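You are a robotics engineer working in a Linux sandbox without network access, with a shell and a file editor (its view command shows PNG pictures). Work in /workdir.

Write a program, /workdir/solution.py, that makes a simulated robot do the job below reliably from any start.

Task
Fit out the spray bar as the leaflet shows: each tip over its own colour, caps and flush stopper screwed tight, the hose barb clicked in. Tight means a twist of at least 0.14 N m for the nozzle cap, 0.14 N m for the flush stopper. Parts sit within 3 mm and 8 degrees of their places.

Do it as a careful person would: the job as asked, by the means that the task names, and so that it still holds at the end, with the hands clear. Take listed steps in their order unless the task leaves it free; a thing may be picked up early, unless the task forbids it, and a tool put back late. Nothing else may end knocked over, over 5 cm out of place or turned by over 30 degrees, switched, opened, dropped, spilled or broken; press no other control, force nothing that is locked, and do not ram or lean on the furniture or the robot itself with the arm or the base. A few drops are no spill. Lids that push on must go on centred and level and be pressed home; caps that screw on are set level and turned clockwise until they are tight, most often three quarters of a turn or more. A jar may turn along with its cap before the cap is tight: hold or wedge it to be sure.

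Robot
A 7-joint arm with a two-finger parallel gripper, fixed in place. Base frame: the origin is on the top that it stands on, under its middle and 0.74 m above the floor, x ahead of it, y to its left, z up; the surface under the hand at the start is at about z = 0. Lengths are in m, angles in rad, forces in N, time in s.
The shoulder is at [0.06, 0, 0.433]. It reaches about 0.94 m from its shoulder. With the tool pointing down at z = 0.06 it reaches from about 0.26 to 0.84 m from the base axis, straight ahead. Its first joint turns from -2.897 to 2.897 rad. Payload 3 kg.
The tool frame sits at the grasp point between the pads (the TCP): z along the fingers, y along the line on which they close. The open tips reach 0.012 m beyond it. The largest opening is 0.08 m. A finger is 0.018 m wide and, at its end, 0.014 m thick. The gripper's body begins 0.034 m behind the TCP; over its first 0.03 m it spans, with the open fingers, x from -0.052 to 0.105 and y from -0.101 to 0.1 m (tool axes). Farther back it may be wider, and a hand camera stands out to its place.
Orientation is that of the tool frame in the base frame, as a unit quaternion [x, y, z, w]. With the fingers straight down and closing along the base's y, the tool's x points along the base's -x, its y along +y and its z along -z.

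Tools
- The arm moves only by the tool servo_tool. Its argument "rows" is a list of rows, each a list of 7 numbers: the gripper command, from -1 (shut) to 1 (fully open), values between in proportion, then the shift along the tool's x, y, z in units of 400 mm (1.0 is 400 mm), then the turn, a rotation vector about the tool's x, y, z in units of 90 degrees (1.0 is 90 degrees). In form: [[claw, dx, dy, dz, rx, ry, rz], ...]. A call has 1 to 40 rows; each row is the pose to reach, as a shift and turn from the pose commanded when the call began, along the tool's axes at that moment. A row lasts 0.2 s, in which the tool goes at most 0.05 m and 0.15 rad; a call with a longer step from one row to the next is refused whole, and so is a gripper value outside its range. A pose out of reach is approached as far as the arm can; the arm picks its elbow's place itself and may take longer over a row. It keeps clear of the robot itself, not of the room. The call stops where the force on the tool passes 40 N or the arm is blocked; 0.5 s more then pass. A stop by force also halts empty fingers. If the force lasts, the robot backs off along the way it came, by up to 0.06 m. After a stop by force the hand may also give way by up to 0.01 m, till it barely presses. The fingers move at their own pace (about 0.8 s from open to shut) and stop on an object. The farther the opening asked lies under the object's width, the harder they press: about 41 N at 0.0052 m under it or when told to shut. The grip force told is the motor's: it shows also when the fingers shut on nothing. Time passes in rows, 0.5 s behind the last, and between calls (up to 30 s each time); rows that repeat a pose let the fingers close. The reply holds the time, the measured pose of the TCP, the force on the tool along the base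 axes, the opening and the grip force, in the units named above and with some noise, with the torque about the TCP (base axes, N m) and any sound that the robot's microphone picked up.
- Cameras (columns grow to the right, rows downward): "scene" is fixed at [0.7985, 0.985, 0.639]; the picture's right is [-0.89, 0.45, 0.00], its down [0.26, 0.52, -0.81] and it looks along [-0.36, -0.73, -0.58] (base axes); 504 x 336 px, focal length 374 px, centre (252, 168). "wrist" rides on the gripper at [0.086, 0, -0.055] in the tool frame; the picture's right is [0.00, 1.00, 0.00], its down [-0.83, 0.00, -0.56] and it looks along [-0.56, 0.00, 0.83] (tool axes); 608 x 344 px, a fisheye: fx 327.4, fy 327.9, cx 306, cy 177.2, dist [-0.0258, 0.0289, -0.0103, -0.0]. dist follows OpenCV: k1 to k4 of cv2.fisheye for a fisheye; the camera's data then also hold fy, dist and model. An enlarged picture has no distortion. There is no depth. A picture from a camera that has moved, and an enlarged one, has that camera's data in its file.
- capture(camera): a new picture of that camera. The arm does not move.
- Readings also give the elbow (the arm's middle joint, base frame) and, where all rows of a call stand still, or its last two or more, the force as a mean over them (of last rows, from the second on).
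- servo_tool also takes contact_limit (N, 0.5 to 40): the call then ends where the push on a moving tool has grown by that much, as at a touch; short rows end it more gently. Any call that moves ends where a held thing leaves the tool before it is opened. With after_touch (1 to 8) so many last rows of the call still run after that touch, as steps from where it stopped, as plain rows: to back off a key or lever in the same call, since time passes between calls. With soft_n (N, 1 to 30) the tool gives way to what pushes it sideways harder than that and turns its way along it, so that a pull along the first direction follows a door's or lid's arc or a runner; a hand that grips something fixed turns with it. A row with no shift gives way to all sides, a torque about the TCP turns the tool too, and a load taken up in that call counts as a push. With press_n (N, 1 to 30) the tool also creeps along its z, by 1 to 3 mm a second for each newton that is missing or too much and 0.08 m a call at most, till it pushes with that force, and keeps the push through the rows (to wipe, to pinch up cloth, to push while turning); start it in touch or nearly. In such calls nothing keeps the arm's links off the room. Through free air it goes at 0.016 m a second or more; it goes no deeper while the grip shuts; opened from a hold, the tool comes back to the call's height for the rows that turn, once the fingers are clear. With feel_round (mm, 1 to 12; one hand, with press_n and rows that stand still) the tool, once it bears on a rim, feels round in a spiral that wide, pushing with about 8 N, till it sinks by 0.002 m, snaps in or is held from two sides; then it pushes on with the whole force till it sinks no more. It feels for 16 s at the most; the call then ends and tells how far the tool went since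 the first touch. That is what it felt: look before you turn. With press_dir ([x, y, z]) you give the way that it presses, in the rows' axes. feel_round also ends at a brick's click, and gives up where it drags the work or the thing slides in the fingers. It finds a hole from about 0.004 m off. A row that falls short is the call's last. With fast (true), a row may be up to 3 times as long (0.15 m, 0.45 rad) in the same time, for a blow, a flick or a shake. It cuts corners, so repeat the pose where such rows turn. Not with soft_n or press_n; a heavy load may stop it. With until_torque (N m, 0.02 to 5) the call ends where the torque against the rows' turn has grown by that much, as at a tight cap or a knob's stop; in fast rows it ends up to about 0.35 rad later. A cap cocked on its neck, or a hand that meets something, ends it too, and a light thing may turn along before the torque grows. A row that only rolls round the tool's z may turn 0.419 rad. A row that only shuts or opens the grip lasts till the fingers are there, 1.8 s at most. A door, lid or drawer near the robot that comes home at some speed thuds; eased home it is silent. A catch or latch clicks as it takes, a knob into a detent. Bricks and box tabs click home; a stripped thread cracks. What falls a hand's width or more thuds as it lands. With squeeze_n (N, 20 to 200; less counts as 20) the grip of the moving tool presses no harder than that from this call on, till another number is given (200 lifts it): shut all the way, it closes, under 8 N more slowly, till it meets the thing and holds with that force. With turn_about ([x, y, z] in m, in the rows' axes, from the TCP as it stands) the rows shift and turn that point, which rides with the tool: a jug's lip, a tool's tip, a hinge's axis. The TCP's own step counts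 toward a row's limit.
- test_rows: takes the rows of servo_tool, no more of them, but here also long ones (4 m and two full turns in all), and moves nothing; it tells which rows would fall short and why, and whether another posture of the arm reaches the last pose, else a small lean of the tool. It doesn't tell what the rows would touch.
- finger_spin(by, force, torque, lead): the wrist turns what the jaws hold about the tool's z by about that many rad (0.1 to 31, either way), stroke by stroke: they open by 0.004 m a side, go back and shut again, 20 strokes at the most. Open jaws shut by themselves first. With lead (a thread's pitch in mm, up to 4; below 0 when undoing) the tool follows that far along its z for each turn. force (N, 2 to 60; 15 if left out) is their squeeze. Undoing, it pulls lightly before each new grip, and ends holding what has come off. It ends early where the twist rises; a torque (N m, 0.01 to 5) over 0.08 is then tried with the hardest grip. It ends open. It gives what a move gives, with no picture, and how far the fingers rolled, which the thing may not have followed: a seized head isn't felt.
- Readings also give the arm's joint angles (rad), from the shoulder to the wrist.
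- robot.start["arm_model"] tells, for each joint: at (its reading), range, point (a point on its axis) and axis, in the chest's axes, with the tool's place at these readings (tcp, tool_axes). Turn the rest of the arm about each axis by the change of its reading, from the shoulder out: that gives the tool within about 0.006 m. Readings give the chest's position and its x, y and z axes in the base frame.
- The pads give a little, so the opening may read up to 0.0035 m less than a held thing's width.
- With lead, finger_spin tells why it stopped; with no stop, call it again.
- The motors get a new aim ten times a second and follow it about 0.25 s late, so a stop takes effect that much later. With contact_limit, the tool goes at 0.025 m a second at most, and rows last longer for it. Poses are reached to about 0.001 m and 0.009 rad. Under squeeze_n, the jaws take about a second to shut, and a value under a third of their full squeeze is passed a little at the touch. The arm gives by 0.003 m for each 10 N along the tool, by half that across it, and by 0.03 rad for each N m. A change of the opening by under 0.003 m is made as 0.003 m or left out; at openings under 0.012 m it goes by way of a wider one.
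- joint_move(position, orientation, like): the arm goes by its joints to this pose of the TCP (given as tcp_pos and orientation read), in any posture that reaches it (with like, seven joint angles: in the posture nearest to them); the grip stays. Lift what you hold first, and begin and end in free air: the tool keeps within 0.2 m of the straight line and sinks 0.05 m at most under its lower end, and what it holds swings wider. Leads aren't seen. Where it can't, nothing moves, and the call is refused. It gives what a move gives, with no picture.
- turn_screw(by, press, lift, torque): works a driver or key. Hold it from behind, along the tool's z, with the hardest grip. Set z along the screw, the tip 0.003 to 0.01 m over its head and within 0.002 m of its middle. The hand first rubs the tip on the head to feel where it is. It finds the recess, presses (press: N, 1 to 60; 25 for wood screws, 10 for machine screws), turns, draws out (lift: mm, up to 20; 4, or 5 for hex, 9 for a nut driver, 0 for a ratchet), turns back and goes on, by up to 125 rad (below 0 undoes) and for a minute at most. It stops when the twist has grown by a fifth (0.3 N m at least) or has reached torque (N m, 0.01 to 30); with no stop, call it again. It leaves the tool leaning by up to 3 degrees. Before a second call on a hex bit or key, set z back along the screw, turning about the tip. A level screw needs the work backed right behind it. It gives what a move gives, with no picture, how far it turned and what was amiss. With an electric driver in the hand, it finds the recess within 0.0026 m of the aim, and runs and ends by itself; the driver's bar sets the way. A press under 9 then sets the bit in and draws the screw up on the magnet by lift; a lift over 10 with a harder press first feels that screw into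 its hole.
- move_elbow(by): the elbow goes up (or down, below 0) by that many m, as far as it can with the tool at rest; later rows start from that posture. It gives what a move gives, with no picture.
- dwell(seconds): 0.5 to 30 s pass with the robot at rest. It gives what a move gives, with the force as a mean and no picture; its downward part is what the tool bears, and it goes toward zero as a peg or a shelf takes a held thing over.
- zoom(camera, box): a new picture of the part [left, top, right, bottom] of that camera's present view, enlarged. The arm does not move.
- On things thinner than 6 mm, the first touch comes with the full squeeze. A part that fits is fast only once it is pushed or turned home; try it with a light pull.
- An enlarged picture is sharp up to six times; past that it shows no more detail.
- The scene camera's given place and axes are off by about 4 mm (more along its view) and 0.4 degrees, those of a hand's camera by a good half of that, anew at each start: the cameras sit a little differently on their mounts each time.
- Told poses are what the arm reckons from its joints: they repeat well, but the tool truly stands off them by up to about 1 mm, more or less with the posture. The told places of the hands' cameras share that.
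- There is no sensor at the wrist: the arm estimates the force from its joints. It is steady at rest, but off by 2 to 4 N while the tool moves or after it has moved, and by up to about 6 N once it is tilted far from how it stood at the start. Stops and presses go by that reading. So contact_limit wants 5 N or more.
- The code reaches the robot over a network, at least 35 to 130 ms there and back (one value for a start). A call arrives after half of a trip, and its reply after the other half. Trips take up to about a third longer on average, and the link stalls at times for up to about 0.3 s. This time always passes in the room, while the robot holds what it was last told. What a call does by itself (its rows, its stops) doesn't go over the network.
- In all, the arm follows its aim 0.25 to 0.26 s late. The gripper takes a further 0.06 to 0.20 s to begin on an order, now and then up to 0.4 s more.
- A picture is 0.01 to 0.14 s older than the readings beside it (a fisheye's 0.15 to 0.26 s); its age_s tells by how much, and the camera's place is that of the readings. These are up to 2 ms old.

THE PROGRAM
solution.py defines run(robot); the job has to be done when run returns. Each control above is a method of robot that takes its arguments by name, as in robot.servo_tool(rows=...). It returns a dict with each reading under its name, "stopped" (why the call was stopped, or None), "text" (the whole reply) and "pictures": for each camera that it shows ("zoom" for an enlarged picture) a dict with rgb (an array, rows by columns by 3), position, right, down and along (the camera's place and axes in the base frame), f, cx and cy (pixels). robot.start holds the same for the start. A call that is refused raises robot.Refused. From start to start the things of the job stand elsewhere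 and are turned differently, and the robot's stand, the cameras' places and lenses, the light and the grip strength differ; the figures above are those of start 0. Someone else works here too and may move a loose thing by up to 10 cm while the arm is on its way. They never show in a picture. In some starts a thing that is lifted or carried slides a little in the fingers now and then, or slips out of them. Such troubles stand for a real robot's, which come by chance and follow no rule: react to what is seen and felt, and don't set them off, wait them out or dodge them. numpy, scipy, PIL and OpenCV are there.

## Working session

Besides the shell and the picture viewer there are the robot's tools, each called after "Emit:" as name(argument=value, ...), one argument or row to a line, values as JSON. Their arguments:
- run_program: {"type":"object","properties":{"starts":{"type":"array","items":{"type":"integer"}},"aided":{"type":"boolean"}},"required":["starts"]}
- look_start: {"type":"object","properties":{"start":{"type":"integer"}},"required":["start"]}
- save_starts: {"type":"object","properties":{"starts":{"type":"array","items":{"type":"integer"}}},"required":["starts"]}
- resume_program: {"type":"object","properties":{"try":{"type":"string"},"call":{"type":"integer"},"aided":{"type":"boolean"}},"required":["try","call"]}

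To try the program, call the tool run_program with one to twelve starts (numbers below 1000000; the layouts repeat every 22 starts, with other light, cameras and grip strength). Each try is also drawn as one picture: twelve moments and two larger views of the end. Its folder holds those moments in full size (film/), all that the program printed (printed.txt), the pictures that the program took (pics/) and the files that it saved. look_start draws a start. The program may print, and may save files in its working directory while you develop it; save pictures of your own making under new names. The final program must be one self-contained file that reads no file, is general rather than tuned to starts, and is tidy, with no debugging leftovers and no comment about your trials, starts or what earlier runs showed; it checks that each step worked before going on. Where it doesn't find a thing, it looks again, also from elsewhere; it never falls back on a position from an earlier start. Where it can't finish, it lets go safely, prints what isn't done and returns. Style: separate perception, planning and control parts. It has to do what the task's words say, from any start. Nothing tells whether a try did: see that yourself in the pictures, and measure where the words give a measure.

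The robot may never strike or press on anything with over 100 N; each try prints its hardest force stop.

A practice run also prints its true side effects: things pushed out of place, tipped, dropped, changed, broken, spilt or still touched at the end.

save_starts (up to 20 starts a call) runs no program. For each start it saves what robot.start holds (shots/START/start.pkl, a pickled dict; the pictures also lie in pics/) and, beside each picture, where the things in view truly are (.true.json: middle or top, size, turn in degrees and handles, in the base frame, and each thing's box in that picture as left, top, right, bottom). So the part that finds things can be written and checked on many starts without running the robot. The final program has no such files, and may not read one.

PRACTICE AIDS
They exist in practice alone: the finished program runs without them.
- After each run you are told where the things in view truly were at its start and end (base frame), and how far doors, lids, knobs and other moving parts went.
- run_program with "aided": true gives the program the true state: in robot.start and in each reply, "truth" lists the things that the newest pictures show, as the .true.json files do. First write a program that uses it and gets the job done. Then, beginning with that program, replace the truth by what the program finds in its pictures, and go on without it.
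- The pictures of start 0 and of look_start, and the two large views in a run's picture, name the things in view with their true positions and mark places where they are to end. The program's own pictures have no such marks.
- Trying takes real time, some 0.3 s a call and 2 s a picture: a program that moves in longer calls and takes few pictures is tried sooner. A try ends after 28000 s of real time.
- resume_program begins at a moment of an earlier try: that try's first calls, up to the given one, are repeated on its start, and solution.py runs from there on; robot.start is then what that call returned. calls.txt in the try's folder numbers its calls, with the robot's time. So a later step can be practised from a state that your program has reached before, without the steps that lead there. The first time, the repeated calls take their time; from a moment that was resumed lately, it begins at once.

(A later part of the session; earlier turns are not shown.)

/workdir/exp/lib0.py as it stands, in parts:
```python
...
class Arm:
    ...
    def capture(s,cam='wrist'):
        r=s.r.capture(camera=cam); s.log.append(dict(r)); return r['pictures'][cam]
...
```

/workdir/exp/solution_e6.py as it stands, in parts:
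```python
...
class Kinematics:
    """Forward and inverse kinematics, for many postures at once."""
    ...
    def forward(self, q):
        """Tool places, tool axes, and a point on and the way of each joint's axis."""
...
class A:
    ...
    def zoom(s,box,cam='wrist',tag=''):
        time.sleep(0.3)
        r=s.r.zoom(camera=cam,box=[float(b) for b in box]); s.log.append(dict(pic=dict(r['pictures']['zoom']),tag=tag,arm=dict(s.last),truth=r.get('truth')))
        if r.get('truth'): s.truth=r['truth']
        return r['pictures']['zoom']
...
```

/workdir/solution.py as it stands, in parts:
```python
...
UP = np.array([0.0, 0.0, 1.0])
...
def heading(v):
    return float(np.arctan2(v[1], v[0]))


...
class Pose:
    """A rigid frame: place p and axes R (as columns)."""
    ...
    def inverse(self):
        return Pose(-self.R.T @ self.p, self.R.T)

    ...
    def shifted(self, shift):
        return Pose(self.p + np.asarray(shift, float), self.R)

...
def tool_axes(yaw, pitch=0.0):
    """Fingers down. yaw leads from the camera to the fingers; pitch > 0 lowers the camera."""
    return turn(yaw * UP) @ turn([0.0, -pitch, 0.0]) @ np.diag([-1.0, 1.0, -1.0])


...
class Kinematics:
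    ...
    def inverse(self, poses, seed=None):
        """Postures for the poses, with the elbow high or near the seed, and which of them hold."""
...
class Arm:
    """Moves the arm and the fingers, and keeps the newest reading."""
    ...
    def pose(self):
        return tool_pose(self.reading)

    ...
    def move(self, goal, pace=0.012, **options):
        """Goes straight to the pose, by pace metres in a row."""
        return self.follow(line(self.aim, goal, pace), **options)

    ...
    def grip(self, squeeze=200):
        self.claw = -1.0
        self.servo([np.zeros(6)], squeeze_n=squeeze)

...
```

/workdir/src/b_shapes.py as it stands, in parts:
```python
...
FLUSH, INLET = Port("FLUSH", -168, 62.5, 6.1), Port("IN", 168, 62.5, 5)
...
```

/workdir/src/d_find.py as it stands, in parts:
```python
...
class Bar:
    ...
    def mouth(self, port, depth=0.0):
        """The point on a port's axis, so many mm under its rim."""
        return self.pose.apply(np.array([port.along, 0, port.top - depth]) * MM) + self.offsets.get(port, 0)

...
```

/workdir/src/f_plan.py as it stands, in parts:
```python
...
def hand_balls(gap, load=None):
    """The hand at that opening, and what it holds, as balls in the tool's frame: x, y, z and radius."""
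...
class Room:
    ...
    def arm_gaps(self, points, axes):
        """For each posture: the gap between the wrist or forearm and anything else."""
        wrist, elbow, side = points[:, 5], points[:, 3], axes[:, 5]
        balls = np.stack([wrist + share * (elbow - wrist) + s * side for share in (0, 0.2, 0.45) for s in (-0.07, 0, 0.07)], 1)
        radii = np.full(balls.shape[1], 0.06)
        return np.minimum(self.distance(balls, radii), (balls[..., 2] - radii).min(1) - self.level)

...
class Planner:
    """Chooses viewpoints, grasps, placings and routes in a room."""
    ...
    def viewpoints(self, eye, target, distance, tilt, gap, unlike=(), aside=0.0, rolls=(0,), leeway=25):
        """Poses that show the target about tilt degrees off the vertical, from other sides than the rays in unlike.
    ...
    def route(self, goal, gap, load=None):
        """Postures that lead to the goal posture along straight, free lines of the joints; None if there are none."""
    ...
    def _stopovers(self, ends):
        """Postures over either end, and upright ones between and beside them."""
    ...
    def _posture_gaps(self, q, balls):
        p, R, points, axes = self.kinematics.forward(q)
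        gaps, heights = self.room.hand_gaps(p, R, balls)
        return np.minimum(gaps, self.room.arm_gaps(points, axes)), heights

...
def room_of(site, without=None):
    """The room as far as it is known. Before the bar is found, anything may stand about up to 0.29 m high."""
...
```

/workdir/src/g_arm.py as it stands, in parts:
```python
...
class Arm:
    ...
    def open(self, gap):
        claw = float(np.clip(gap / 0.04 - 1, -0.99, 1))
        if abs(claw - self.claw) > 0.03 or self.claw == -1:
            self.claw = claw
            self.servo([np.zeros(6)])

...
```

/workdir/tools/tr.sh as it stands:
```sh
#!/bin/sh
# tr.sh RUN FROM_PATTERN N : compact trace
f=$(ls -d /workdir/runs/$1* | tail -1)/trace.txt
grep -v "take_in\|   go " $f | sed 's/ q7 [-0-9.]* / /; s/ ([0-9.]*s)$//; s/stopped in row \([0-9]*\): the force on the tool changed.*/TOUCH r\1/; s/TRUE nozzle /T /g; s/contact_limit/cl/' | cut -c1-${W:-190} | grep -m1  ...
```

Emit:
run_program(
  starts=[66,69,70],
  aided=true,
)

```text
start 66: the program ran to its end; ended at 81 s after 33 calls; force stops 0; side effects: none; picture: runs/018_start66/film.png
truly, at the start (base frame, m): nozzle strainer middle [0.694, 0.371, 0.017], turned -89.0 degrees; rubber seal middle [0.682, 0.548, 0.017], turned -135.0 degrees; green nozzle tip middle [0.196, -0.02, 0.013], turned 160.0 degrees; nozzle strainer middle [0.632, 0.335, 0.017], turned 43.0 degrees; rubber seal middle [0.647, 0.513, 0.017], turned -135.0 degrees; purple nozzle tip middle [0.368, 0.1, 0.008], turned -150.0 degrees; nozzle strainer middle [0.48, 0.233, 0.017], turned 107.0 degrees; rubber seal middle [0.612, 0.477, 0.017], turned -135.0 degrees; yellow nozzle tip middle [0.41, 0.168, 0.008], turned 42.0 degrees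; nozzle cap middle [0.253, -0.091, 0.01], turned 83.0 degrees; nozzle cap middle [0.246, 0.192, 0.01], turned -120.0 degrees; nozzle cap middle [0.427, 0.087, 0.01], turned 28.0 degrees; hose barb middle [0.38, 0.376, 0.009], turned -170.0 degrees; flush stopper middle [0.473, 0.451, 0.008], turned 131.0 degrees; orange nozzle tip middle [0.249, 0.016, 0.019], turned -135.0 degrees; leaflet middle [0.682, 0.124, 0.133], turned -138.0 degrees
truly, at the end (base frame, m): nozzle strainer middle [0.694, 0.371, 0.017], turned -89.0 degrees; green nozzle tip middle [0.196, -0.02, 0.013], turned 160.0 degrees; nozzle strainer middle [0.632, 0.335, 0.017], turned 43.0 degrees; rubber seal middle [0.647, 0.513, 0.017], turned -135.0 degrees; purple nozzle tip middle [0.368, 0.1, 0.008], turned -150.0 degrees; nozzle strainer middle [0.48, 0.233, 0.017], turned 107.0 degrees; rubber seal middle [0.612, 0.477, 0.017], turned -135.0 degrees; yellow nozzle tip middle [0.41, 0.168, 0.008], turned 42.0 degrees; nozzle cap middle [0.253, -0.091, 0.01], turned 83.0 degrees; nozzle cap middle [0.246, 0.192, 0.01], turned -120.0 degrees; hose barb middle [0.38, 0.376, 0.009], turned -170.0 degrees; flush stopper middle [0.473, 0.451, 0.008], turned 131.0 degrees; orange nozzle tip middle [0.249, 0.016, 0.019], turned -135.0 degrees; leaflet middle [0.682, 0.124, 0.133], turned -138.0 degrees
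Not done: no free way leads there
real 108 s views 13

start 69: the program ran to its end; ended at 232 s after 129 calls; force stops 0; side effects: none; picture: runs/018_start69/film.png
truly, at the start (base frame, m): nozzle strainer middle [0.578, 0.519, 0.017], turned 98.0 degrees; rubber seal middle [0.753, 0.477, 0.017], turned -135.0 degrees; green nozzle tip middle [0.482, 0.04, 0.008], turned -177.0 degrees; nozzle strainer middle [0.525, 0.327, 0.017], turned 85.0 degrees; rubber seal middle [0.718, 0.442, 0.017], turned -135.0 degrees; purple nozzle tip middle [0.256, -0.178, 0.008], turned 99.0 degrees; nozzle strainer middle [0.494, 0.285, 0.017], turned -125.0 degrees; rubber seal middle [0.682, 0.407, 0.017], turned -135.0 degrees; yellow nozzle tip middle [0.49, 0.104, 0.008], turned -173.0 degrees; nozzle cap middle [0.372, 0.254, 0.01], turned 111.0 degrees; nozzle cap middle [0.311, 0.089, 0.01], turned -127.0 degrees; nozzle cap middle [0.388, -0.137, 0.01], turned -83.0 degrees; hose barb middle [0.444, 0.331, 0.009], turned 56.0 degrees; flush stopper middle [0.426, -0.048, 0.008], turned -171.0 degrees; leaflet middle [0.663, -0.082, 0.133], turned -138.0 degrees; orange nozzle tip middle [0.32, -0.055, 0.019], turned -135.0 degrees
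truly, at the end (base frame, m): nozzle strainer middle [0.578, 0.519, 0.017], turned 98.0 degrees; rubber seal middle [0.753, 0.477, 0.017], turned -135.0 degrees; green nozzle tip middle [0.482, 0.04, 0.008], turned -177.0 degrees; nozzle strainer middle [0.525, 0.327, 0.017], turned 85.0 degrees; rubber seal middle [0.718, 0.442, 0.017], turned -135.0 degrees; nozzle strainer middle [0.494, 0.285, 0.017], turned -125.0 degrees; rubber seal middle [0.682, 0.407, 0.017], turned -135.0 degrees; yellow nozzle tip middle [0.49, 0.104, 0.008], turned -173.0 degrees; nozzle cap middle [0.372, 0.254, 0.01], turned 111.0 degrees; nozzle cap middle [0.311, 0.089, 0.01], turned -127.0 degrees; nozzle cap middle [0.506, 0.202, 0.078], turned -30.0 degrees; hose barb middle [0.624, 0.32, 0.072], turned 135.0 degrees; flush stopper middle [0.426, -0.048, 0.008], turned -171.0 degrees; leaflet middle [0.663, -0.082, 0.133], turned -138.0 degrees
cap, middle nozzle: done
hose barb, IN: it doesn't sit right
hose barb, IN: no free way leads there
hose barb, IN: no free way leads there
Not done: dev abort
real 312 s views 34

start 70: the program ran to its end; ended at 78 s after 31 calls; force stops 0; side effects: none; picture: runs/018_start70/film.png
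truly, at the start (base frame, m): nozzle strainer middle [0.636, 0.569, 0.017], turned -58.0 degrees; rubber seal middle [0.718, 0.442, 0.017], turned -135.0 degrees; green nozzle tip middle [0.4, -0.096, 0.008], turned -54.0 degrees; nozzle strainer middle [0.513, 0.326, 0.017], turned 29.0 degrees; rubber seal middle [0.682, 0.407, 0.017], turned -135.0 degrees; nozzle strainer middle [0.432, 0.264, 0.017], turned 174.0 degrees; rubber seal middle [0.647, 0.371, 0.017], turned -135.0 degrees; yellow nozzle tip middle [0.526, -0.024, 0.008], turned -100.0 degrees; nozzle cap middle [0.261, 0.204, 0.01], turned 90.0 degrees; nozzle cap middle [0.38, 0.025, 0.01], turned 38.0 degrees; nozzle cap middle [0.448, -0.013, 0.01], turned 48.0 degrees; hose barb middle [0.86, 0.233, 0.009], turned 116.0 degrees; flush stopper middle [0.614, 0.153, 0.008], turned -70.0 degrees; leaflet middle [0.733, -0.062, 0.133], turned -136.0 degrees; orange nozzle tip middle [0.284, -0.091, 0.019], turned -135.0 degrees; measuring jug middle [0.389, -0.488, 0.073], turned -152.0 degrees
truly, at the end (base frame, m): nozzle strainer middle [0.636, 0.569, 0.017], turned -58.0 degrees; rubber seal middle [0.718, 0.442, 0.017], turned -135.0 degrees; nozzle strainer middle [0.513, 0.326, 0.017], turned 29.0 degrees; rubber seal middle [0.682, 0.407, 0.017], turned -135.0 degrees; nozzle strainer middle [0.432, 0.264, 0.017], turned 174.0 degrees; rubber seal middle [0.647, 0.371, 0.017], turned -135.0 degrees; yellow nozzle tip middle [0.526, -0.024, 0.008], turned -100.0 degrees; nozzle cap middle [0.261, 0.204, 0.01], turned 90.0 degrees; nozzle cap middle [0.38, 0.025, 0.01], turned 38.0 degrees; nozzle cap middle [0.448, -0.013, 0.01], turned 48.0 degrees; hose barb middle [0.86, 0.233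, 0.009], turned 116.0 degrees; flush stopper middle [0.614, 0.153, 0.008], turned -70.0 degrees; leaflet middle [0.733, -0.062, 0.133], turned -136.0 degrees
Not done: no free way leads there
real 104 s views 13
```

```bash
cd /workdir && tail -12 runs/018_start66/trace.txt | cut -c1-260; echo; tail -8 runs/018_start70/trace.txt | cut -c1-260; echo; W=250 tools/tr.sh 018_start69 ">> do cap" 120
```

```text
   calib 6 bar [435.2 272.7   0. ] 44.97 mount [ 0.8 -2.3 -5.5] [ 2.2 -2.2 -9.5] res [1.  2.2]
     #28 joint 0  t57 [429.8 262.  193.2] F [-0.5, 0.6, -0.1] Mz -0.02 gap 80.1 q7 -3.4 qerr0.05  (2.6s)
   go [30] -> <way [429.7 262.  193.7] c2.5 pitch16 yaw-120 n1 gap80> (2.6s)
     #29 view 11
   calib 7 bar [434.9 272.9   0. ] 44.90 mount [ 1.5 -2.3 -5.6] [ 1.9 -3.6 -3.9] res [1.5 2.1]
     #30 joint 0  t59 [429.9 262.4 243.6] F [0.1, 0.7, -0.4] Mz -0.1 gap 80.1 q7 -3.424 qerr0.02  (1.0s)
     #31 joint 0  t64 [353.1 187.4 119.3] F [0.8, 0.1, -0.8] Mz 0.47 gap 80.1 q7 -0.62 qerr0.01  (3.6s)
   go [30] -> <way [352.9 187.7 119.3] c0.3 pitch-41 yaw-70 n1 gap80> (4.7s)
     #32 view 12
   calib 8 bar [435.1 272.9   0.4] 44.97 mount [ 0.9 -2.7 -4.8] [-1.  -1.4 -2.7] res [1.8 2.2]
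  ! go Setback no free way leads there
     #33 servo 5 {'contact_limit': 15} t81 [353.2 187.6 169.5] F [0.5, -0.3, -2.2] Mz 0.52 gap 80.1 q7 -0.478   (9.0s)

     #28 view 11
   calib 7 bar [470.4 166.2  -0.2] 45.04 mount [-0.3  1.4  3.9] [-2.3 -1.8  5.9] res [0.4 0.3]
     #29 joint 0  t63 [382.3  88.  119.7] F [2.1, 3.8, 0.3] Mz -0.07 gap 79.8 q7 -0.654 qerr0.01  (1.9s)
   go [30] -> <way [382.3  88.4 119.3] c0.2 pitch-41 yaw-90 n1 gap80> (1.9s)
     #30 view 12
   calib 8 bar [470.5 166.2  -0.1] 45.05 mount [-0.5  1.3  4.1] [-3.3 -1.2  5.8] res [0.4 0.4]
  ! go Setback no free way leads there
     #31 servo 5 {'contact_limit': 15} t78 [381.9  87.8 169.6] F [2.1, 2.6, -0.1] Mz -0.06 gap 79.8 q7 -0.508   (7.8s)

>> do cap middle nozzle
     #38 joint 0  t78 [ 392.3 -137.6  145.8] F [1.0, -0.1, -1.0] Mz -0.03 gap 79.9 qerr0.01 
     #39 joint 0  t79 [ 392.  -137.4   96.1] F [0.3, -0.3, -0.9] Mz -0.05 gap 79.9 qerr0.01 
     #40 view 17
     #41 joint 0  t83 [ 386.5 -140.6   97.1] F [-0.6, -1.2, 0.7] Mz -0.08 gap 79.9 qerr0.01 
     #42 view 18
   examine <cap [ 388.5 -138.5    9.7] fl-0.3 tilt0 yaw97 m0.95> -> <cap [ 388.2 -137.2   10.2] fl0.2 tilt0 yaw97 m0.93>
>> pick <cap [ 388.2 -137.2   10.2] fl0.2 tilt0 yaw97 m0.93> chain
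     #43 servo 1  t87 [ 386.4 -140.7   96.9] F [-0.5, -1.3, 1.4] Mz -0.02 gap 42.1  
     #44 joint 0  t89 [ 387.7 -136.6   79.1] F [-0.7, -0.4, 0.0] Mz -0.12 gap 42.1 qerr0.02 
     #46 view 19 T cap [0.388, -0.137, 0.01] tilt0 yaw-83.0 z[0.0, 0.02]
   fit [<view 19>] <cap [ 388.2 -137.2   10.4] fl0.3 tilt0 yaw97 m0.99> moved [-0.  -0.   0.1]
     #47 servo 20 {'cl': 7} t94 [ 388.6 -137.2   19.6] F [0.3, -1.2, 1.4] Mz 0.09 gap 42.1  
   feel_along [[ 388.2 -137.2   79.4] [ 388.2 -137.2   19.4]] -> 0.0000
     #48 servo 1 {'squeeze_n': 200} t95 [ 388.6 -137.2   19.7] F [0.4, -0.7, 2.5] Mz 0.09 gap 28.4  
     #49 servo 6  t97 [ 387.7 -136.8   79.1] F [0.1, -0.1, 0.1] Mz -0.18 gap 28.4  
     #50 view 20
   in hand <cap [ 387.8 -136.7   70. ] fl59.9 tilt0 yaw97 m0.97> moved [-0.1  0.1 -0.2] [-0.1 -0.4 -0.3]
>> put [505.7 201.6  71.5] middle nozzle
     #51 joint 0  t100 [505.3 202.1 135.9] F [-0.1, -1.5, -0.2] Mz 0.07 gap 28.4 qerr0.01 
     #53 view 21
   in hand <cap [505.1 202.3 126.9] fl116.8 tilt0 yaw150 m0.93> moved [ 0.1  0.  -0.1] [ 0.3 -0.1  0.1]
     #54 servo 19 {'cl': 9} t104 [505.7 201.5  91.4] F [-0.8, 0.3, 1.2] Mz 0.31 gap 28.4  ['TOUCH r19
   feel_along [[505.8 201.3 135.5] [505.8 201.3  86. ]] 0.0117 9 -> 0.0054
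     #55 servo 1  t106 [505.7 201.5  91.4] F [-0.5, 0.2, 0.4] Mz 0.31 gap 36.7  
     #56 servo 5  t107 [505.8 200.9 135.6] F [-0.5, -1.2, 0.7] Mz -0.27 gap 36.7  
>> check_seat <cap [505.7 201.6  81.5] fl71.5 tilt0 yaw150 m1.00> middle nozzle
     #57 view 22 T cap [0.506, 0.202, 0.082] tilt0 yaw-30.0 z[0.072, 0.092]
   fit [<view 22>] <cap [505.4 201.5  83.1] fl72.8 tilt1 yaw150 m0.95> moved [-0.3 -0.1  1.5]
   sits_right <view 22> <cap [505.7 201.6  81.5] fl71.5 tilt0 yaw150 m1.00> Site -> <cap [505.7 201.6  81.5] fl71.5 tilt0 yaw150 m0.95>
>> screw_down <cap [505.7 201.6  81.5] fl71.5 tilt0 yaw150 m0.95> middle nozzle
     #58 servo 1  t109 [505.9 201.  135.4] F [-0.4, -1.4, 0.5] Mz -0.27 gap 55.4  
     #59 joint 0  t110 [505.5 201.2 134.5] F [0.6, -2.1, 0.7] Mz -0.1 gap 55.4 qerr0.01 
     #61 servo 17 {'cl': 7} t114 [505.5 201.6  89.3] F [0.0, 0.3, -0.2] Mz 0.11 gap 55.4  
   feel_along [[505.7 201.6 134.5] [505.7 201.6  89.5]] -> 0.0000
     #62 servo 9  t116 [505.5 201.8  89.3] F [0.7, -0.4, -0.5] Mz -0.01 gap 55.4  
     #63 servo 1  t117 [505.4 201.9  89.2] F [0.5, -0.2, -0.2] Mz -0.01 gap 55.4  
     #64 servo 1 {'squeeze_n': 200} t118 [505.3 201.7  89.2] F [0.1, -1.0, 0.1] Mz 0.01 gap 29.2  
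     #65 servo 16 {'until_torque': 0.35, 'press_n': 5} t122 [506.1 201.4  88.3] F [-1.9, -2.5, 7.6] Mz -0.01 gap 29.2  
   twist  -> [3.1416 False]
     #66 servo 1  t123 [506.1 201.4  88.2] F [1.0, -0.8, 1.7] Mz -0.06 gap 56.2  
     #67 servo 9  t126 [505.2 201.8  86.8] F [-1.3, -0.6, 0.3] Mz -0.01 gap 56.2  
     #68 servo 1  t126 [506.1 201.5  88.7] F [0.2, -0.3, 0.2] Mz -0.17 gap 56.2  
     #69 servo 1 {'squeeze_n': 200} t128 [505.9 201.1  88.5] F [0.2, -0.9, 0.0] Mz -0.12 gap 29.2  
     #70 servo 16 {'until_torque': 0.35} t134 [505.4 201.7  87.3] F [-3.5, -0.5, 0.6] Mz -0.2 gap 29.2  
   twist  -> [3.1455 False]
     #71 servo 1  t135 [505.4 201.6  87.3] F [0.3, 0.1, -0.1] Mz -0.1 gap 56.2  
     #72 servo 9  t138 [505.7 201.8  87. ] F [0.4, 0.8, 1.0] Mz -0.01 gap 56.2  
     #73 servo 1  t138 [506.2 201.7  87.2] F [0.2, 0.4, -0.5] Mz -0.02 gap 56.2  
     #74 servo 1 {'squeeze_n': 200} t140 [506.  201.4  87.2] F [-0.3, -2.4, 0.3] Mz -0.04 gap 29.2  
     #75 servo 16 {'until_torque': 0.35} t144 [505.5 201.7  86.4] F [-3.1, -1.5, 1.2] Mz 0.04 gap 29.2  
   twist  -> [3.1498 False]
     #76 servo 1  t145 [506.4 201.9  86.2] F [0.1, 1.3, 0.3] Mz -0.01 gap 56.2  
     #77 servo 9  t148 [505.9 201.6  86.4] F [0.7, -2.0, 1.8] Mz -0.02 gap 56.2  
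     #78 servo 1  t148 [505.9 201.6  86.3] F [0.8, -1.3, 1.5] Mz -0.02 gap 56.2  
     #79 servo 1 {'squeeze_n': 200} t150 [505.9 201.4  86.4] F [-0.5, -2.5, 1.7] Mz -0.04 gap 29.2  
     #80 servo 16 {'until_torque': 0.35} t153 [505.8 201.6  85.4] F [-3.4, 0.1, 2.3] Mz 0.27 gap 29.2  
   twist  -> [3.1391 False]
     #81 servo 1  t154 [506.2 201.4  85.5] F [-0.1, 0.3, 0.1] Mz -0.06 gap 56.2  
     #82 servo 9  t156 [506.  202.1  85.5] F [-0.3, -1.3, 0.5] Mz -0.08 gap 56.2  
     #83 servo 1  t157 [506.  201.9  85.4] F [-0.3, -1.3, 0.7] Mz -0.07 gap 56.2  
     #84 servo 1 {'squeeze_n': 200} t158 [505.8 201.5  85.4] F [-1.6, -3.2, 0.4] Mz 0.01 gap 29.2  
     #85 servo 16 {'until_torque': 0.35} t159 [506.1 201.3  85.4] F [0.5, 0.2, -0.6] Mz -0.22 gap 28.8  ['stopped in row 2: the torque grew by the amount asked; the commanded pose is now the measured one']
     #86 servo 2  t160 [506.1 201.3  85.4] F [0.6, -0.2, 0.0] Mz 0.1 gap 28.8  
     #87 servo 16 {'until_torque': 0.35} t161 [506.7 200.4  85.3] F [1.1, -2.1, 1.3] Mz -0.11 gap 29.2  ['stopped in row 3: the torque grew by the amount asked; the commanded pose is now the measured one']
     #88 servo 2  t162 [506.6 200.3  85.3] F [-0.1, -4.4, 1.1] Mz 0.23 gap 29.2  
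     #89 servo 15 {'until_torque': 0.35} t163 [506.3 200.7  85.5] F [-1.1, 0.0, 1.0] Mz -0.15 gap 29.2  ['stopped in row 3: the torque grew by the amount asked; the commanded pose is now the measured one']
     #90 servo 2  t164 [506.3 200.7  85.4] F [1.4, 0.0, -0.1] Mz 0.12 gap 29.2  
     #91 servo 14 {'until_torque': 0.35} t165 [506.  201.3  85.5] F [1.0, 2.7, -0.6] Mz 0.28 gap 29.2  ['stopped in row 4: the torque grew by the amount asked; the commanded pose is now the measured one']
     #92 servo 2  t166 [506.  201.3  85.5] F [0.0, 2.3, 1.5] Mz 0.28 gap 29.2  
     #93 servo 12 {'until_torque': 0.35} t167 [505.9 201.3  85.5] F [1.1, -0.4, -0.5] Mz 0.18 gap 29.2  ['stopped in row 2: the torque grew by the amount asked; the commanded pose is now the measured one']
     #94 servo 2  t168 [505.9 201.4  85.5] F [0.7, -1.9, 0.5] Mz 1.13 gap 29.2  
   twist  -> [0.8981 True]
     #95 servo 1  t169 [505.9 201.4  85.4] F [1.3, -0.4, -0.3] Mz -0.08 gap 56.2  
     #96 servo 4  t171 [505.3 201.  130.2] F [0.3, 0.2, -1.5] Mz -0.09 gap 56.2  
>> check_seat <cap [505.7 201.6  77.5] fl67.5 tilt0 yaw98 m1.00> middle nozzle
     #97 view 23 T strainer [0.494, 0.285, 0.017] tilt0 yaw-125.0 z[0.0, 0.033] T cap [0.506, 0.202, 0.078] tilt0 yaw-30.0 z[0.068, 0.088]
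   fit [<view 23>] <cap [505.7 201.1  78.6] fl68.6 tilt0 yaw94 m0.60> moved [ 0.1 -0.5  1.1]
   sits_right <view 23> <cap [505.7 201.6  77.5] fl67.5 tilt0 yaw98 m1.00> Site -> <cap [505.7 201.6  77.5] fl67.5 tilt0 yaw94 m0.60>
>> do hose barb IN
     #98 joint 0  t173 [447.1 334.2  96.3] F [-0.2, -0.7, -0.2] Mz 0.11 gap 56.2 qerr0.01 
     #99 view 24
     #100 joint 0  t177 [444.8 327.7  95.2] F [-2.5, 0.3, 0.2] Mz -0.09 gap 56.2 qerr0.01 
     #101 view 25
   examine <hose barb [444.9 331.5  10.5] fl1.5 tilt90 yaw56 m0.88> -> <hose barb [444.3 330.9   9. ] fl0.0 tilt90 yaw55 m0.90>
>> pick <hose barb [444.3 330.9   9. ] fl0.0 tilt90 yaw55 m0.90> chain
     #102 servo 1  t182 [444.7 327.8  95.1] F [-2.5, 0.2, 0.1] Mz -0.09 gap 30.2  
     #103 joint 0  t189 [441.7 327.7  75.3] F [0.4, -0.1, -0.9] Mz -0.16 gap 30.2 qerr0.11 
     #105 view 26 TRUE hose barb [0.444, 0.331, 0.009] tilt90 yaw56.0 z[0.0, 0.018]
   fit [<view 26>] <hose barb [444.3 330.7   9. ] fl-0.1 tilt89 yaw56 m0.98> moved [-0.1 -0.1  0. ]
     #106 servo 20 {'cl': 7} t194 [441.9 327.3  14.4] F [0.4, 0.0, 0.3] Mz 0.03 gap 30.2  
   feel_along [[441.8 327.2  75. ] [441.8 327.2  15. ]] -> 0.0000
     #107 servo 1 {'squeeze_n': 200} t195 [441.9 327.4  14.5] F [0.5, 0.0, 0.4] Mz 0.03 gap 16.6  
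     #108 servo 6  t197 [441.3 327.3  74.5] F [0.2, 0.6, 0.0] Mz -0.07 gap 16.6  
     #109 view 27
   in hand <hose barb [443.7 330.6  69.1] fl60.0 tilt89 yaw56 m0.82> moved [-0.   0.1 -0.1] [-0.  -0.3 -0.1]
>> put [624.5 320.2  55.5] IN
     #110 joint 0  t200 [529.6 292.9 380.2] F [-0.3, -1.3, 0.4] Mz -0.14 gap 16.6 qerr0.03 
     #111 joint 0  t204 [621.1 324.2 119.9] F [1.5, -2.2, 3.4] Mz 0.03 gap 16.6 qerr0.02 
     #113 view 28
   in hand <hose barb [624.8 320.3 124.1] fl101.1 tilt0 yaw45 m0.97> moved [ 0.2  0.  -0.1] [ 0.1 -0.1  0. ]
     #114 servo 22 {'cl': 9} t209 [621.  324.4  71.5] F [0.5, -1.6, 5.1] Mz 0.06 gap 16.6  ['TOUCH r22
   feel_along [[620.7 324.  119.3] [620.7 324.   67.8]] 0.0160 9 -> 0.0037
     #115 servo 1  t210 [621.  324.5  71.4] F [0.9, -1.7, 4.5] Mz 0.07 gap 24.5  
     #116 servo 5  t212 [620.5 323.8 119.2] F [2.2, -1.6, 4.0] Mz -0.32 gap 24.5  
>> check_seat <hose barb [624.5 320.2  78.5] fl55.5 tilt0 yaw45 m1.00> IN
     #117 view 29
   fit [<view 29>] <hose barb [624.3 320.7  72.9] fl49.9 tilt1 yaw48 m1.00> moved [-0.2  0.5 -5.6]
   sits_right <view 29> <hose barb [624.5 320.2  78.5] fl55.5 tilt0 yaw45 m1.00> Site -> None
     #118 joint 0  t214 [620.5 323.6 238.9] F [1.0, -1.9, 2.4] Mz -0.17 gap 24.5 qerr0.01 
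     #119 joint 0  t216 [561.4 290.7 127.3] F [0.3, -0.9, 1.4] Mz 0.1 gap 24.5 qerr0.01 
     #120 joint 0  t218 [619.1 309.  155.1] F [-0.1, 0.4, -0.8] Mz -0.17 gap 24.5 qerr0.02 
     #121 view 30 TRUE hose barb [0.624, 0.32, 0.072] tilt0 yaw135.0 z[0.049, 0.095]
   fit [<view 30>] <hose barb [624.4 320.1  78.3] fl55.3 tilt1 yaw42 m0.36> moved [-0.1 -0.  -0.2]
   sits_right <view 30> <hose barb [624.5 320.2  78.5] fl55.5 tilt0 yaw45 m1.00> Site -> None
     #122 joint 0  t221 [634.8 312.5 154.7] F [-0.5, -0.3, -0.3] Mz -0.11 gap 24.5 qerr0.00 
     #123 view 31 TRUE hose barb [0.624, 0.32, 0.072] tilt0 yaw135.0 z[0.049, 0.095]
   fit [<view 31>] <hose barb [624.7 320.3  77.4] fl54.3 tilt1 yaw47 m0.36> moved [ 0.2  0.2 -1.1]
   sits_right <view 31> <hose barb [624.5 320.2  78.5] fl55.5 tilt0 yaw45 m1.00> Site -> None
     #124 joint 0  t224 [633.3 328.8 154.9] F [0.3, 0.2, 1.0] Mz 0.02 gap 24.5 qerr0.04 
     #125 view 32 TRUE hose barb [0.624, 0.32, 0.072] tilt0 yaw135.0 z[0.049, 0.095]
```

```bash
cd /workdir && export PYTHONPATH=$PYTHONPATH:. && cat > /tmp/a.py <<'E'
exec(open('tools/dev.py').read())
G,eye,site,V=load('018_start66')
v=V(12); K=Kinematics(G['start']); q=G['views'][12]['q']
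P=Planner(K,room_of(site),q)
ways=P.viewpoints(eye,site.bar.mouth(FLUSH),0.15,30,0.08,[],leeway=10)
print(len(ways))
balls=hand_balls(0.08)
for w in ways[:3]:
    nodes=np.array([q,w.posture]); print(w.poses[0].p,nodes,P._posture_gaps(nodes,balls))
    S=P._stopovers(nodes); print(len(S),P._posture_gaps(S,balls))
    p,R,pts,axes=K.forward(S); print(P.room.arm_gaps(pts,axes))
    print(P.route(w.posture,0.08))
E
python3 /tmp/a.py; sed -n '/^#30 /,$p' /dev/null; grep -n "" runs/018_start66/calls.txt | tail -5
```

```text
30
[0.3214 0.1566 0.1318] [[ 0.23    0.405   0.      2.714   1.841   0.963  -0.62  ]
 [ 0.5635  0.1972  0.0093  2.9251  0.1532  0.092   0.0698]] (array([0.0181, 0.03  ]), array([0.0715, 0.1184]))
22 (array([-0.0085, -0.011 , -0.0415,  0.0024,  0.0233,  0.03  ,  0.018 ,  0.03  ,  0.03  ,  0.03  ,  0.0014,  0.03  ,  0.03  ,  0.03  , -0.0021,  0.03  ,  0.03  ,  0.03  ,
        0.0012,  0.03  ,  0.03  ,  0.03  ]), array([0.1215, 0.1915, 0.3115, 0.1684, 0.2384, 0.3584, 0.1871, 0.1871, 0.3671, 0.3671, 0.1871, 0.1871, 0.3671, 0.3671, 0.1871, 0.1871, 0.3671, 0.3671, 0.1871, 0.1871,
       0.3671, 0.3671]))
[-0.0085 -0.011  -0.0415  0.0024  0.0233  0.03    0.018   0.03    0.03    0.03    0.0014  0.03    0.03    0.03   -0.0021  0.03    0.03    0.03    0.0012  0.03    0.03
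  0.03  ]
None
[0.3203 0.1582 0.1318] [[ 0.23    0.405   0.      2.714   1.841   0.963  -0.62  ]
 [ 0.5266  0.197  -0.008   2.9256 -0.1307  0.092  -0.0495]] (array([0.0181, 0.03  ]), array([0.0715, 0.1184]))
22 (array([-0.0085, -0.011 , -0.0415,  0.0024,  0.0232,  0.03  ,  0.018 ,  0.03  ,  0.03  ,  0.03  ,  0.0011,  0.03  ,  0.03  ,  0.03  , -0.0041,  0.03  ,  0.03  ,  0.03  ,
        0.0013,  0.03  ,  0.03  ,  0.03  ]), array([0.1215, 0.1915, 0.3115, 0.1684, 0.2384, 0.3584, 0.1871, 0.1871, 0.3671, 0.3671, 0.1871, 0.1871, 0.3671, 0.3671, 0.1871, 0.1871, 0.3671, 0.3671, 0.1871, 0.1871,
       0.3671, 0.3671]))
[-0.0085 -0.011  -0.0415  0.0024  0.0232  0.03    0.018   0.03    0.03    0.03    0.0011  0.03    0.03    0.03   -0.0041  0.03    0.03    0.03    0.0013  0.03    0.03
  0.03  ]
None
[0.3187 0.1595 0.1318] [[ 0.23    0.405   0.      2.714   1.841   0.963  -0.62  ]
 [ 0.4836  0.2003 -0.0184  2.918  -0.4144  0.0921 -0.1686]] (array([0.0181, 0.0173]), array([0.0715, 0.1184]))
22 (array([-0.0085, -0.011 , -0.0415,  0.0011,  0.0214,  0.03  ,  0.018 ,  0.03  ,  0.03  ,  0.03  ,  0.0009,  0.03  ,  0.03  ,  0.03  , -0.0028,  0.0295,  0.03  ,  0.03  ,
        0.0013,  0.03  ,  0.03  ,  0.03  ]), array([0.1215, 0.1915, 0.3115, 0.1684, 0.2384, 0.3584, 0.1871, 0.1871, 0.3671, 0.3671, 0.1871, 0.1871, 0.3671, 0.3671, 0.1871, 0.1871, 0.3671, 0.3671, 0.1871, 0.1871,
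       0.3671, 0.3671]))
[-0.0085 -0.011  -0.0415  0.0011  0.0214  0.03    0.018   0.03    0.03    0.03    0.0009  0.03    0.03    0.03   -0.0028  0.0295  0.03    0.03    0.0013  0.03    0.03
  0.03  ]
None
29:29 57.8 s zoom
30:30 59.3 s joint_move
31:31 63.8 s joint_move
32:32 64.2 s zoom
33:33 80.8 s servo_tool
```

```bash
cd /workdir && cat > /tmp/x.py <<'E'
def run(robot):
    arm=Arm(robot)
    def show(t): 
        r=arm.reading; print(t,np.round(arm.pose.p*1000,1),r['wrist_force'],[y[:100] for y in r['text'].split('\n') if not y.startswith(('clock','tcp','orien','wrist','moment','finger','joint','elbow','chest','truth'))],[(x['centre'],x['tilt'],x['foot_top_z']) for x in r.get('truth',[]) if 'barb' in x['name']])
    yaw=heading(np.cross(arm.pose.R[:,1],UP)); R=tool_axes(yaw)
    arm.move(arm.pose.shifted(0.04*UP)); arm.move(Pose(np.array([0.6243,0.3202,0.14]),R)); arm.grip(); show('over')
    arm.move(Pose(np.array([0.6243,0.3202,0.112]),R)); show('near')
    for z in (0.109,0.108,0.107,0.106,0.105,0.104,0.102,0.100,0.098):
        a=Pose(np.array([0.6243,0.3202,z]),R)
        s=arm.aim.inverse()@a
        arm.reading=robot.servo_tool(rows=[[-1,*(s.p/0.4),0,0,0]]*4); arm.aim=a; show(z)
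        if arm.reading['stopped']: break
    arm.aim=arm.pose
    arm.move(Pose(np.array([0.6243,0.3202,0.14]),R)); arm.open(0.05)
    r=robot.capture(camera='scene'); print([(x['centre'],x['tilt'],x['foot_top_z']) for x in r.get('truth',[]) if 'barb' in x['name']])
E
cat src/[a-z]_*.py /tmp/x.py > solution.py
```

```text
(no output)
```

Emit:
resume_program(
  try="runs/018_start69",
  call=117,
  aided=true,
)

```text
start 69: the program ran to its end; ended at 234 s after 16 calls; force stops 0; side effects: none; picture: runs/019_start69/film.png
truly, at the start (base frame, m): nozzle strainer middle [0.578, 0.519, 0.017], turned 98.0 degrees; rubber seal middle [0.753, 0.477, 0.017], turned -135.0 degrees; green nozzle tip middle [0.482, 0.04, 0.008], turned -177.0 degrees; nozzle strainer middle [0.525, 0.327, 0.017], turned 85.0 degrees; rubber seal middle [0.718, 0.442, 0.017], turned -135.0 degrees; purple nozzle tip middle [0.256, -0.178, 0.008], turned 99.0 degrees; nozzle strainer middle [0.494, 0.285, 0.017], turned -125.0 degrees; rubber seal middle [0.682, 0.407, 0.017], turned -135.0 degrees; yellow nozzle tip middle [0.49, 0.104, 0.008], turned -173.0 degrees; nozzle cap middle [0.372, 0.254, 0.01], turned 111.0 degrees; nozzle cap middle [0.311, 0.089, 0.01], turned -127.0 degrees; nozzle cap middle [0.388, -0.137, 0.01], turned -83.0 degrees; hose barb middle [0.444, 0.331, 0.009], turned 56.0 degrees; flush stopper middle [0.426, -0.048, 0.008], turned -171.0 degrees; leaflet middle [0.663, -0.082, 0.133], turned -138.0 degrees; orange nozzle tip middle [0.32, -0.055, 0.019], turned -135.0 degrees
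truly, at the end (base frame, m): nozzle strainer middle [0.578, 0.519, 0.017], turned 98.0 degrees; rubber seal middle [0.753, 0.477, 0.017], turned -135.0 degrees; green nozzle tip middle [0.482, 0.04, 0.008], turned -177.0 degrees; nozzle strainer middle [0.525, 0.327, 0.017], turned 85.0 degrees; rubber seal middle [0.718, 0.442, 0.017], turned -135.0 degrees; nozzle strainer middle [0.494, 0.285, 0.017], turned -125.0 degrees; rubber seal middle [0.682, 0.407, 0.017], turned -135.0 degrees; yellow nozzle tip middle [0.49, 0.104, 0.008], turned -173.0 degrees; nozzle cap middle [0.372, 0.254, 0.01], turned 111.0 degrees; nozzle cap middle [0.311, 0.089, 0.01], turned -127.0 degrees; nozzle cap middle [0.506, 0.202, 0.078], turned -30.0 degrees; hose barb middle [0.624, 0.32, 0.072], turned 135.0 degrees; leaflet middle [0.663, -0.082, 0.133], turned -138.0 degrees
over [624.4 320.3 140.4] [-0.6, -1.1, 0.5] ['mean force: [-0.63, -1.1, 0.47]'] [([0.624, 0.32, 0.072], 0, [0.049, 0.095])]
near [623.8 320.2 112.4] [-0.8, -0.7, 2.1] [] [([0.624, 0.32, 0.072], 0, [0.049, 0.095])]
0.109 [623.7 320.2 109.2] [-0.6, -0.4, 0.8] ['mean force: [-0.47, -0.31, 0.88]'] [([0.624, 0.32, 0.072], 0, [0.049, 0.095])]
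0.108 [623.8 320.2 108.1] [-1.2, -0.8, 1.8] ['mean force: [-1.03, -0.84, 1.75]'] [([0.624, 0.32, 0.072], 0, [0.049, 0.095])]
0.107 [623.9 320.2 107.7] [-1.5, -1.1, 2.7] ['mean force: [-1.59, -1.13, 2.6]'] [([0.624, 0.321, 0.072], 0, [0.049, 0.095])]
0.106 [624.2 320.3 107.7] [-2.1, -1.4, 5.4] ['mean force: [-2.15, -1.45, 5.41]'] [([0.625, 0.321, 0.072], 0, [0.049, 0.095])]
0.105 [624.5 320.8 107.9] [-2.6, -2.1, 7.4] ['mean force: [-2.6, -2.08, 7.45]'] [([0.625, 0.321, 0.072], 1, [0.049, 0.095])]
0.104 [624.5 320.8 107.9] [-2.5, -2.2, 7.4] ['mean force: [-2.56, -2.11, 7.37]'] [([0.625, 0.321, 0.072], 1, [0.049, 0.095])]
0.102 [624.8 320.7 107.8] [-3.2, -2.1, 13.2] ['mean force: [-3.18, -2.11, 13.17]'] [([0.625, 0.321, 0.072], 1, [0.049, 0.095])]
0.1 [625.  321.1 107.6] [-2.8, -2.7, 15.1] ['mean force: [-2.84, -2.76, 15.16]'] [([0.625, 0.321, 0.072], 2, [0.049, 0.095])]
0.098 [625.9 321.2 107.5] [-3.1, -3.0, 19.0] ['mean force: [-3.15, -2.94, 19.05]'] [([0.625, 0.321, 0.072], 4, [0.048, 0.096])]
[([0.624, 0.32, 0.072], 0, [0.049, 0.095])]
```

```bash
cd /workdir && cat > /tmp/x.py <<'E'
def run(robot):
    arm=Arm(robot); arm.claw=-1.0
    def show(t): 
        r=arm.reading; print(t,np.round(arm.pose.p*1000,1),r['wrist_force'],[y[:200] for y in r['text'].split('\n') if not y.startswith(('clock','tcp','orien','wrist','moment','finger','joint','elbow','chest','truth','mean'))],[(x['centre'],x['tilt'],x['foot_top_z']) for x in r.get('truth',[]) if 'barb' in x['name']])
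    R=arm.pose.R
    arm.move(Pose(np.array([0.6207,0.324,0.085]),R)); show('near')
    for z in (0.08,0.076,0.074,0.072,0.070,0.069,0.068,0.067,0.066,0.064,0.062,0.060,0.058,0.056):
        a=Pose(np.array([0.6207,0.324,z]),R)
        s=arm.aim.inverse()@a
        arm.reading=robot.servo_tool(rows=[[-1,*(s.p/0.4),0,0,0]]*3); arm.aim=a; show(z)
        if arm.reading['stopped']: break
    arm.aim=arm.pose
    for k in range(3):
        s=R.T@UP*0.003
        arm.reading=robot.servo_tool(rows=[[-1,*(s/0.4),0,0,0]]*3); show('up')
    arm.aim=arm.pose;arm.open(0.03); show('open')
E
cat src/[a-z]_*.py /tmp/x.py > solution.py
```

```text
(no output)
```

Emit:
resume_program(
  try="runs/018_start69",
  call=113,
  aided=true,
)

```text
start 69: the program ran to its end; ended at 225 s after 18 calls; force stops 1, the hardest at 40 N; side effects: none; picture: runs/020_start69/film.png
truly, at the start (base frame, m): nozzle strainer middle [0.578, 0.519, 0.017], turned 98.0 degrees; rubber seal middle [0.753, 0.477, 0.017], turned -135.0 degrees; green nozzle tip middle [0.482, 0.04, 0.008], turned -177.0 degrees; nozzle strainer middle [0.525, 0.327, 0.017], turned 85.0 degrees; rubber seal middle [0.718, 0.442, 0.017], turned -135.0 degrees; purple nozzle tip middle [0.256, -0.178, 0.008], turned 99.0 degrees; nozzle strainer middle [0.494, 0.285, 0.017], turned -125.0 degrees; rubber seal middle [0.682, 0.407, 0.017], turned -135.0 degrees; yellow nozzle tip middle [0.49, 0.104, 0.008], turned -173.0 degrees; nozzle cap middle [0.372, 0.254, 0.01], turned 111.0 degrees; nozzle cap middle [0.311, 0.089, 0.01], turned -127.0 degrees; nozzle cap middle [0.388, -0.137, 0.01], turned -83.0 degrees; hose barb middle [0.444, 0.331, 0.009], turned 56.0 degrees; flush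 stopper middle [0.426, -0.048, 0.008], turned -171.0 degrees; leaflet middle [0.663, -0.082, 0.133], turned -138.0 degrees; orange nozzle tip middle [0.32, -0.055, 0.019], turned -135.0 degrees
truly, at the end (base frame, m): nozzle strainer middle [0.578, 0.519, 0.017], turned 98.0 degrees; rubber seal middle [0.753, 0.477, 0.017], turned -135.0 degrees; green nozzle tip middle [0.482, 0.04, 0.008], turned -177.0 degrees; rubber seal middle [0.718, 0.442, 0.017], turned -135.0 degrees; purple nozzle tip middle [0.256, -0.178, 0.008], turned 99.0 degrees; nozzle strainer middle [0.494, 0.285, 0.017], turned -125.0 degrees; rubber seal middle [0.682, 0.407, 0.017], turned -135.0 degrees; yellow nozzle tip middle [0.49, 0.104, 0.008], turned -173.0 degrees; nozzle cap middle [0.311, 0.089, 0.01], turned -127.0 degrees; nozzle cap middle [0.506, 0.202, 0.078], turned -30.0 degrees; hose barb middle [0.624, 0.32, 0.072], turned 135.0 degrees; flush stopper middle [0.426, -0.048, 0.008], turned -171.0 degrees; leaflet middle [0.663, -0.082, 0.133], turned -138.0 degrees
near [620.4 324.1  84.9] [2.0, -1.7, 3.1] [] [([0.624, 0.32, 0.089], 1, [0.066, 0.112])]
0.08 [620.6 324.1  79.5] [2.2, -2.1, 3.4] [] [([0.624, 0.32, 0.084], 1, [0.06, 0.107])]
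0.076 [620.6 324.2  75.4] [2.3, -1.1, 4.8] [] [([0.624, 0.32, 0.08], 1, [0.056, 0.103])]
0.074 [620.5 324.2  73.1] [2.4, -1.3, 4.5] [] [([0.624, 0.32, 0.077], 1, [0.054, 0.1])]
0.072 [620.4 324.   72.1] [2.1, -2.0, 4.3] [] [([0.624, 0.32, 0.076], 1, [0.053, 0.099])]
0.07 [620.5 324.4  71.4] [1.7, -1.3, 7.0] [] [([0.624, 0.32, 0.076], 1, [0.052, 0.099])]
0.069 [620.8 324.5  71.4] [0.9, -1.6, 9.0] [] [([0.625, 0.321, 0.075], 1, [0.052, 0.099])]
0.068 [620.8 324.5  71.3] [2.1, -1.5, 10.8] [] [([0.625, 0.321, 0.075], 0, [0.052, 0.099])]
0.067 [620.8 324.5  71.3] [1.1, -2.1, 13.3] [] [([0.625, 0.321, 0.075], 0, [0.052, 0.099])]
0.066 [620.8 324.5  71.3] [0.0, -2.6, 15.9] [] [([0.625, 0.321, 0.075], 0, [0.052, 0.098])]
0.064 [620.8 324.6  71.3] [-2.1, -3.7, 21.2] [] [([0.625, 0.321, 0.075], 0, [0.052, 0.098])]
0.062 [620.8 324.6  71.2] [-4.6, -4.9, 26.7] [] [([0.625, 0.321, 0.075], 0, [0.052, 0.098])]
0.06 [620.8 324.6  71.2] [-6.9, -6.2, 32.3] [] [([0.625, 0.321, 0.075], 0, [0.052, 0.098])]
0.058 [620.6 324.6  71.2] [1.3, -3.0, 8.3] ['stops so far: 1, the hardest at 40 N', 'stopped in row 2: the force on the tool passed its limit at 40 N (the readings are from after the stop); the commanded pose is now the measured one'] [([0.624, 0.321, 0.075], 0, [0.052, 0.098])]
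up [620.8 324.6  73.2] [2.7, -1.6, 3.4] ['stops so far: 1, the hardest at 40 N'] [([0.624, 0.321, 0.077], 0, [0.054, 0.1])]
up [620.6 324.7  76.7] [1.7, -1.2, 3.3] ['stops so far: 1, the hardest at 40 N'] [([0.624, 0.321, 0.081], 0, [0.058, 0.104])]
up [620.4 324.4  79.8] [3.3, -1.4, 3.5] ['stops so far: 1, the hardest at 40 N'] [([0.624, 0.32, 0.084], 0, [0.061, 0.107])]
open [620.4 324.4  79.7] [3.3, -1.3, 3.5] ['stops so far: 1, the hardest at 40 N'] [([0.624, 0.32, 0.072], 0, [0.049, 0.095])]
```

```bash
cd /workdir && cat > /tmp/x.py <<'E'
def run(robot):
    arm=Arm(robot)
    def show(t): 
        r=arm.reading; print(t,np.round(arm.pose.p*1000,1),r['wrist_force'],r['finger_gap'],[y[:200] for y in r['text'].split('\n') if not y.startswith(('clock','tcp','orien','wrist','moment','finger','joint','elbow','chest','truth','mean'))],[(x['centre'],x['tilt'],x['foot_top_z']) for x in r.get('truth',[]) if 'barb' in x['name']])
    yaw=heading(np.cross(arm.pose.R[:,1],UP)); R=tool_axes(yaw)
    arm.move(arm.pose.shifted(0.04*UP)); arm.move(Pose(np.array([0.6243,0.3202,0.14]),R)); arm.open(0.03)
    arm.move(Pose(np.array([0.6243,0.3202,0.087]),R)); robot.zoom(camera='wrist',box=[256,100,356,200]); arm.grip(); show('near')
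    for z in (0.086,0.085,0.084,0.083,0.082,0.081,0.08,0.079,0.078,0.077,0.076,0.075,0.074):
        a=Pose(np.array([0.6243,0.3202,z]),R)
        s=arm.aim.inverse()@a
        arm.reading=robot.servo_tool(rows=[[-1,*(s.p/0.4),0,0,0]]*3); arm.aim=a; show(z)
        if arm.reading['stopped']: break
    arm.aim=arm.pose
    for k in range(4):
        s=R.T@UP*0.002
        arm.reading=robot.servo_tool(rows=[[-1,*(s/0.4),0,0,0]]*3); show('up')
    arm.aim=arm.pose;arm.open(0.03); show('open')
E
cat src/[a-z]_*.py /tmp/x.py > solution.py
```

```text
(no output)
```

Emit:
resume_program(
  try="runs/018_start69",
  call=117,
  aided=true,
)

```text
start 69: the program ran to its end; ended at 242 s after 24 calls; force stops 0; side effects: none; picture: runs/021_start69/film.png
truly, at the start (base frame, m): nozzle strainer middle [0.578, 0.519, 0.017], turned 98.0 degrees; rubber seal middle [0.753, 0.477, 0.017], turned -135.0 degrees; green nozzle tip middle [0.482, 0.04, 0.008], turned -177.0 degrees; nozzle strainer middle [0.525, 0.327, 0.017], turned 85.0 degrees; rubber seal middle [0.718, 0.442, 0.017], turned -135.0 degrees; purple nozzle tip middle [0.256, -0.178, 0.008], turned 99.0 degrees; nozzle strainer middle [0.494, 0.285, 0.017], turned -125.0 degrees; rubber seal middle [0.682, 0.407, 0.017], turned -135.0 degrees; yellow nozzle tip middle [0.49, 0.104, 0.008], turned -173.0 degrees; nozzle cap middle [0.372, 0.254, 0.01], turned 111.0 degrees; nozzle cap middle [0.311, 0.089, 0.01], turned -127.0 degrees; nozzle cap middle [0.388, -0.137, 0.01], turned -83.0 degrees; hose barb middle [0.444, 0.331, 0.009], turned 56.0 degrees; flush stopper middle [0.426, -0.048, 0.008], turned -171.0 degrees; leaflet middle [0.663, -0.082, 0.133], turned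 -138.0 degrees; orange nozzle tip middle [0.32, -0.055, 0.019], turned -135.0 degrees
truly, at the end (base frame, m): nozzle strainer middle [0.578, 0.519, 0.017], turned 98.0 degrees; rubber seal middle [0.753, 0.477, 0.017], turned -135.0 degrees; nozzle strainer middle [0.525, 0.327, 0.017], turned 85.0 degrees; rubber seal middle [0.718, 0.442, 0.017], turned -135.0 degrees; nozzle strainer middle [0.494, 0.285, 0.017], turned -125.0 degrees; rubber seal middle [0.682, 0.407, 0.017], turned -135.0 degrees; yellow nozzle tip middle [0.49, 0.104, 0.008], turned -173.0 degrees; nozzle cap middle [0.372, 0.254, 0.01], turned 111.0 degrees; nozzle cap middle [0.311, 0.089, 0.01], turned -127.0 degrees; nozzle cap middle [0.506, 0.202, 0.078], turned -30.0 degrees; hose barb middle [0.624, 0.32, 0.071], turned 135.0 degrees; leaflet middle [0.663, -0.082, 0.133], turned -138.0 degrees
near [624.3 320.4  86.5] [-0.7, 0.5, -0.2] 0.0079 [] [([0.624, 0.32, 0.072], 0, [0.049, 0.095])]
0.086 [624.3 320.4  86.5] [-0.7, 0.5, -0.3] 0.0079 [] [([0.624, 0.32, 0.072], 0, [0.049, 0.095])]
0.085 [624.5 320.5  86.5] [-0.1, 0.8, 2.2] 0.0079 [] [([0.624, 0.32, 0.072], 0, [0.049, 0.095])]
0.084 [624.8 320.6  86.4] [-1.2, 0.4, 4.4] 0.0079 [] [([0.625, 0.321, 0.072], 0, [0.049, 0.095])]
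0.083 [624.6 320.4  86.4] [0.3, 1.5, 6.2] 0.0079 [] [([0.625, 0.32, 0.072], 0, [0.049, 0.095])]
0.082 [624.7 320.7  86.4] [-3.5, -1.2, 9.9] 0.0079 [] [([0.625, 0.32, 0.072], 0, [0.049, 0.095])]
0.081 [624.6 320.7  86.3] [-2.4, -1.2, 11.5] 0.0079 [] [([0.625, 0.321, 0.072], 0, [0.049, 0.095])]
0.08 [624.6 320.7  86.3] [-3.1, -1.8, 13.6] 0.0079 [] [([0.625, 0.321, 0.072], 0, [0.049, 0.095])]
0.079 [624.7 320.7  86.3] [-3.9, -0.4, 15.5] 0.0079 [] [([0.625, 0.321, 0.072], 0, [0.049, 0.095])]
0.078 [624.7 320.7  86.3] [-4.8, -1.0, 17.7] 0.0079 [] [([0.625, 0.321, 0.072], 0, [0.049, 0.095])]
0.077 [624.7 320.7  86.2] [-5.8, -1.7, 19.8] 0.0079 [] [([0.625, 0.321, 0.072], 0, [0.049, 0.095])]
0.076 [624.8 320.7  86.2] [-6.8, -2.2, 22.0] 0.0079 [] [([0.625, 0.321, 0.072], 0, [0.049, 0.095])]
0.075 [624.9 320.8  86.1] [-7.8, -2.8, 24.1] 0.0079 [] [([0.625, 0.321, 0.072], 1, [0.049, 0.095])]
0.074 [624.9 320.5  85.3] [-9.0, -3.1, 26.0] 0.0079 ['heard: snap'] [([0.624, 0.32, 0.071], 0, [0.048, 0.094])]
up [624.9 320.5  85.2] [-8.9, -4.2, 22.2] 0.0079 [] [([0.624, 0.32, 0.071], 0, [0.048, 0.094])]
up [624.8 320.4  85.2] [-4.1, -2.4, 17.1] 0.0079 [] [([0.624, 0.32, 0.071], 0, [0.048, 0.094])]
up [624.8 320.4  85.2] [-4.8, -1.8, 13.6] 0.0079 [] [([0.624, 0.32, 0.071], 0, [0.048, 0.094])]
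up [624.8 320.4  85.2] [-2.8, -0.5, 9.3] 0.0079 [] [([0.624, 0.32, 0.071], 0, [0.048, 0.094])]
open [624.8 320.4  85.1] [-0.3, 1.2, 2.1] 0.0299 [] [([0.624, 0.32, 0.071], 0, [0.048, 0.094])]
```

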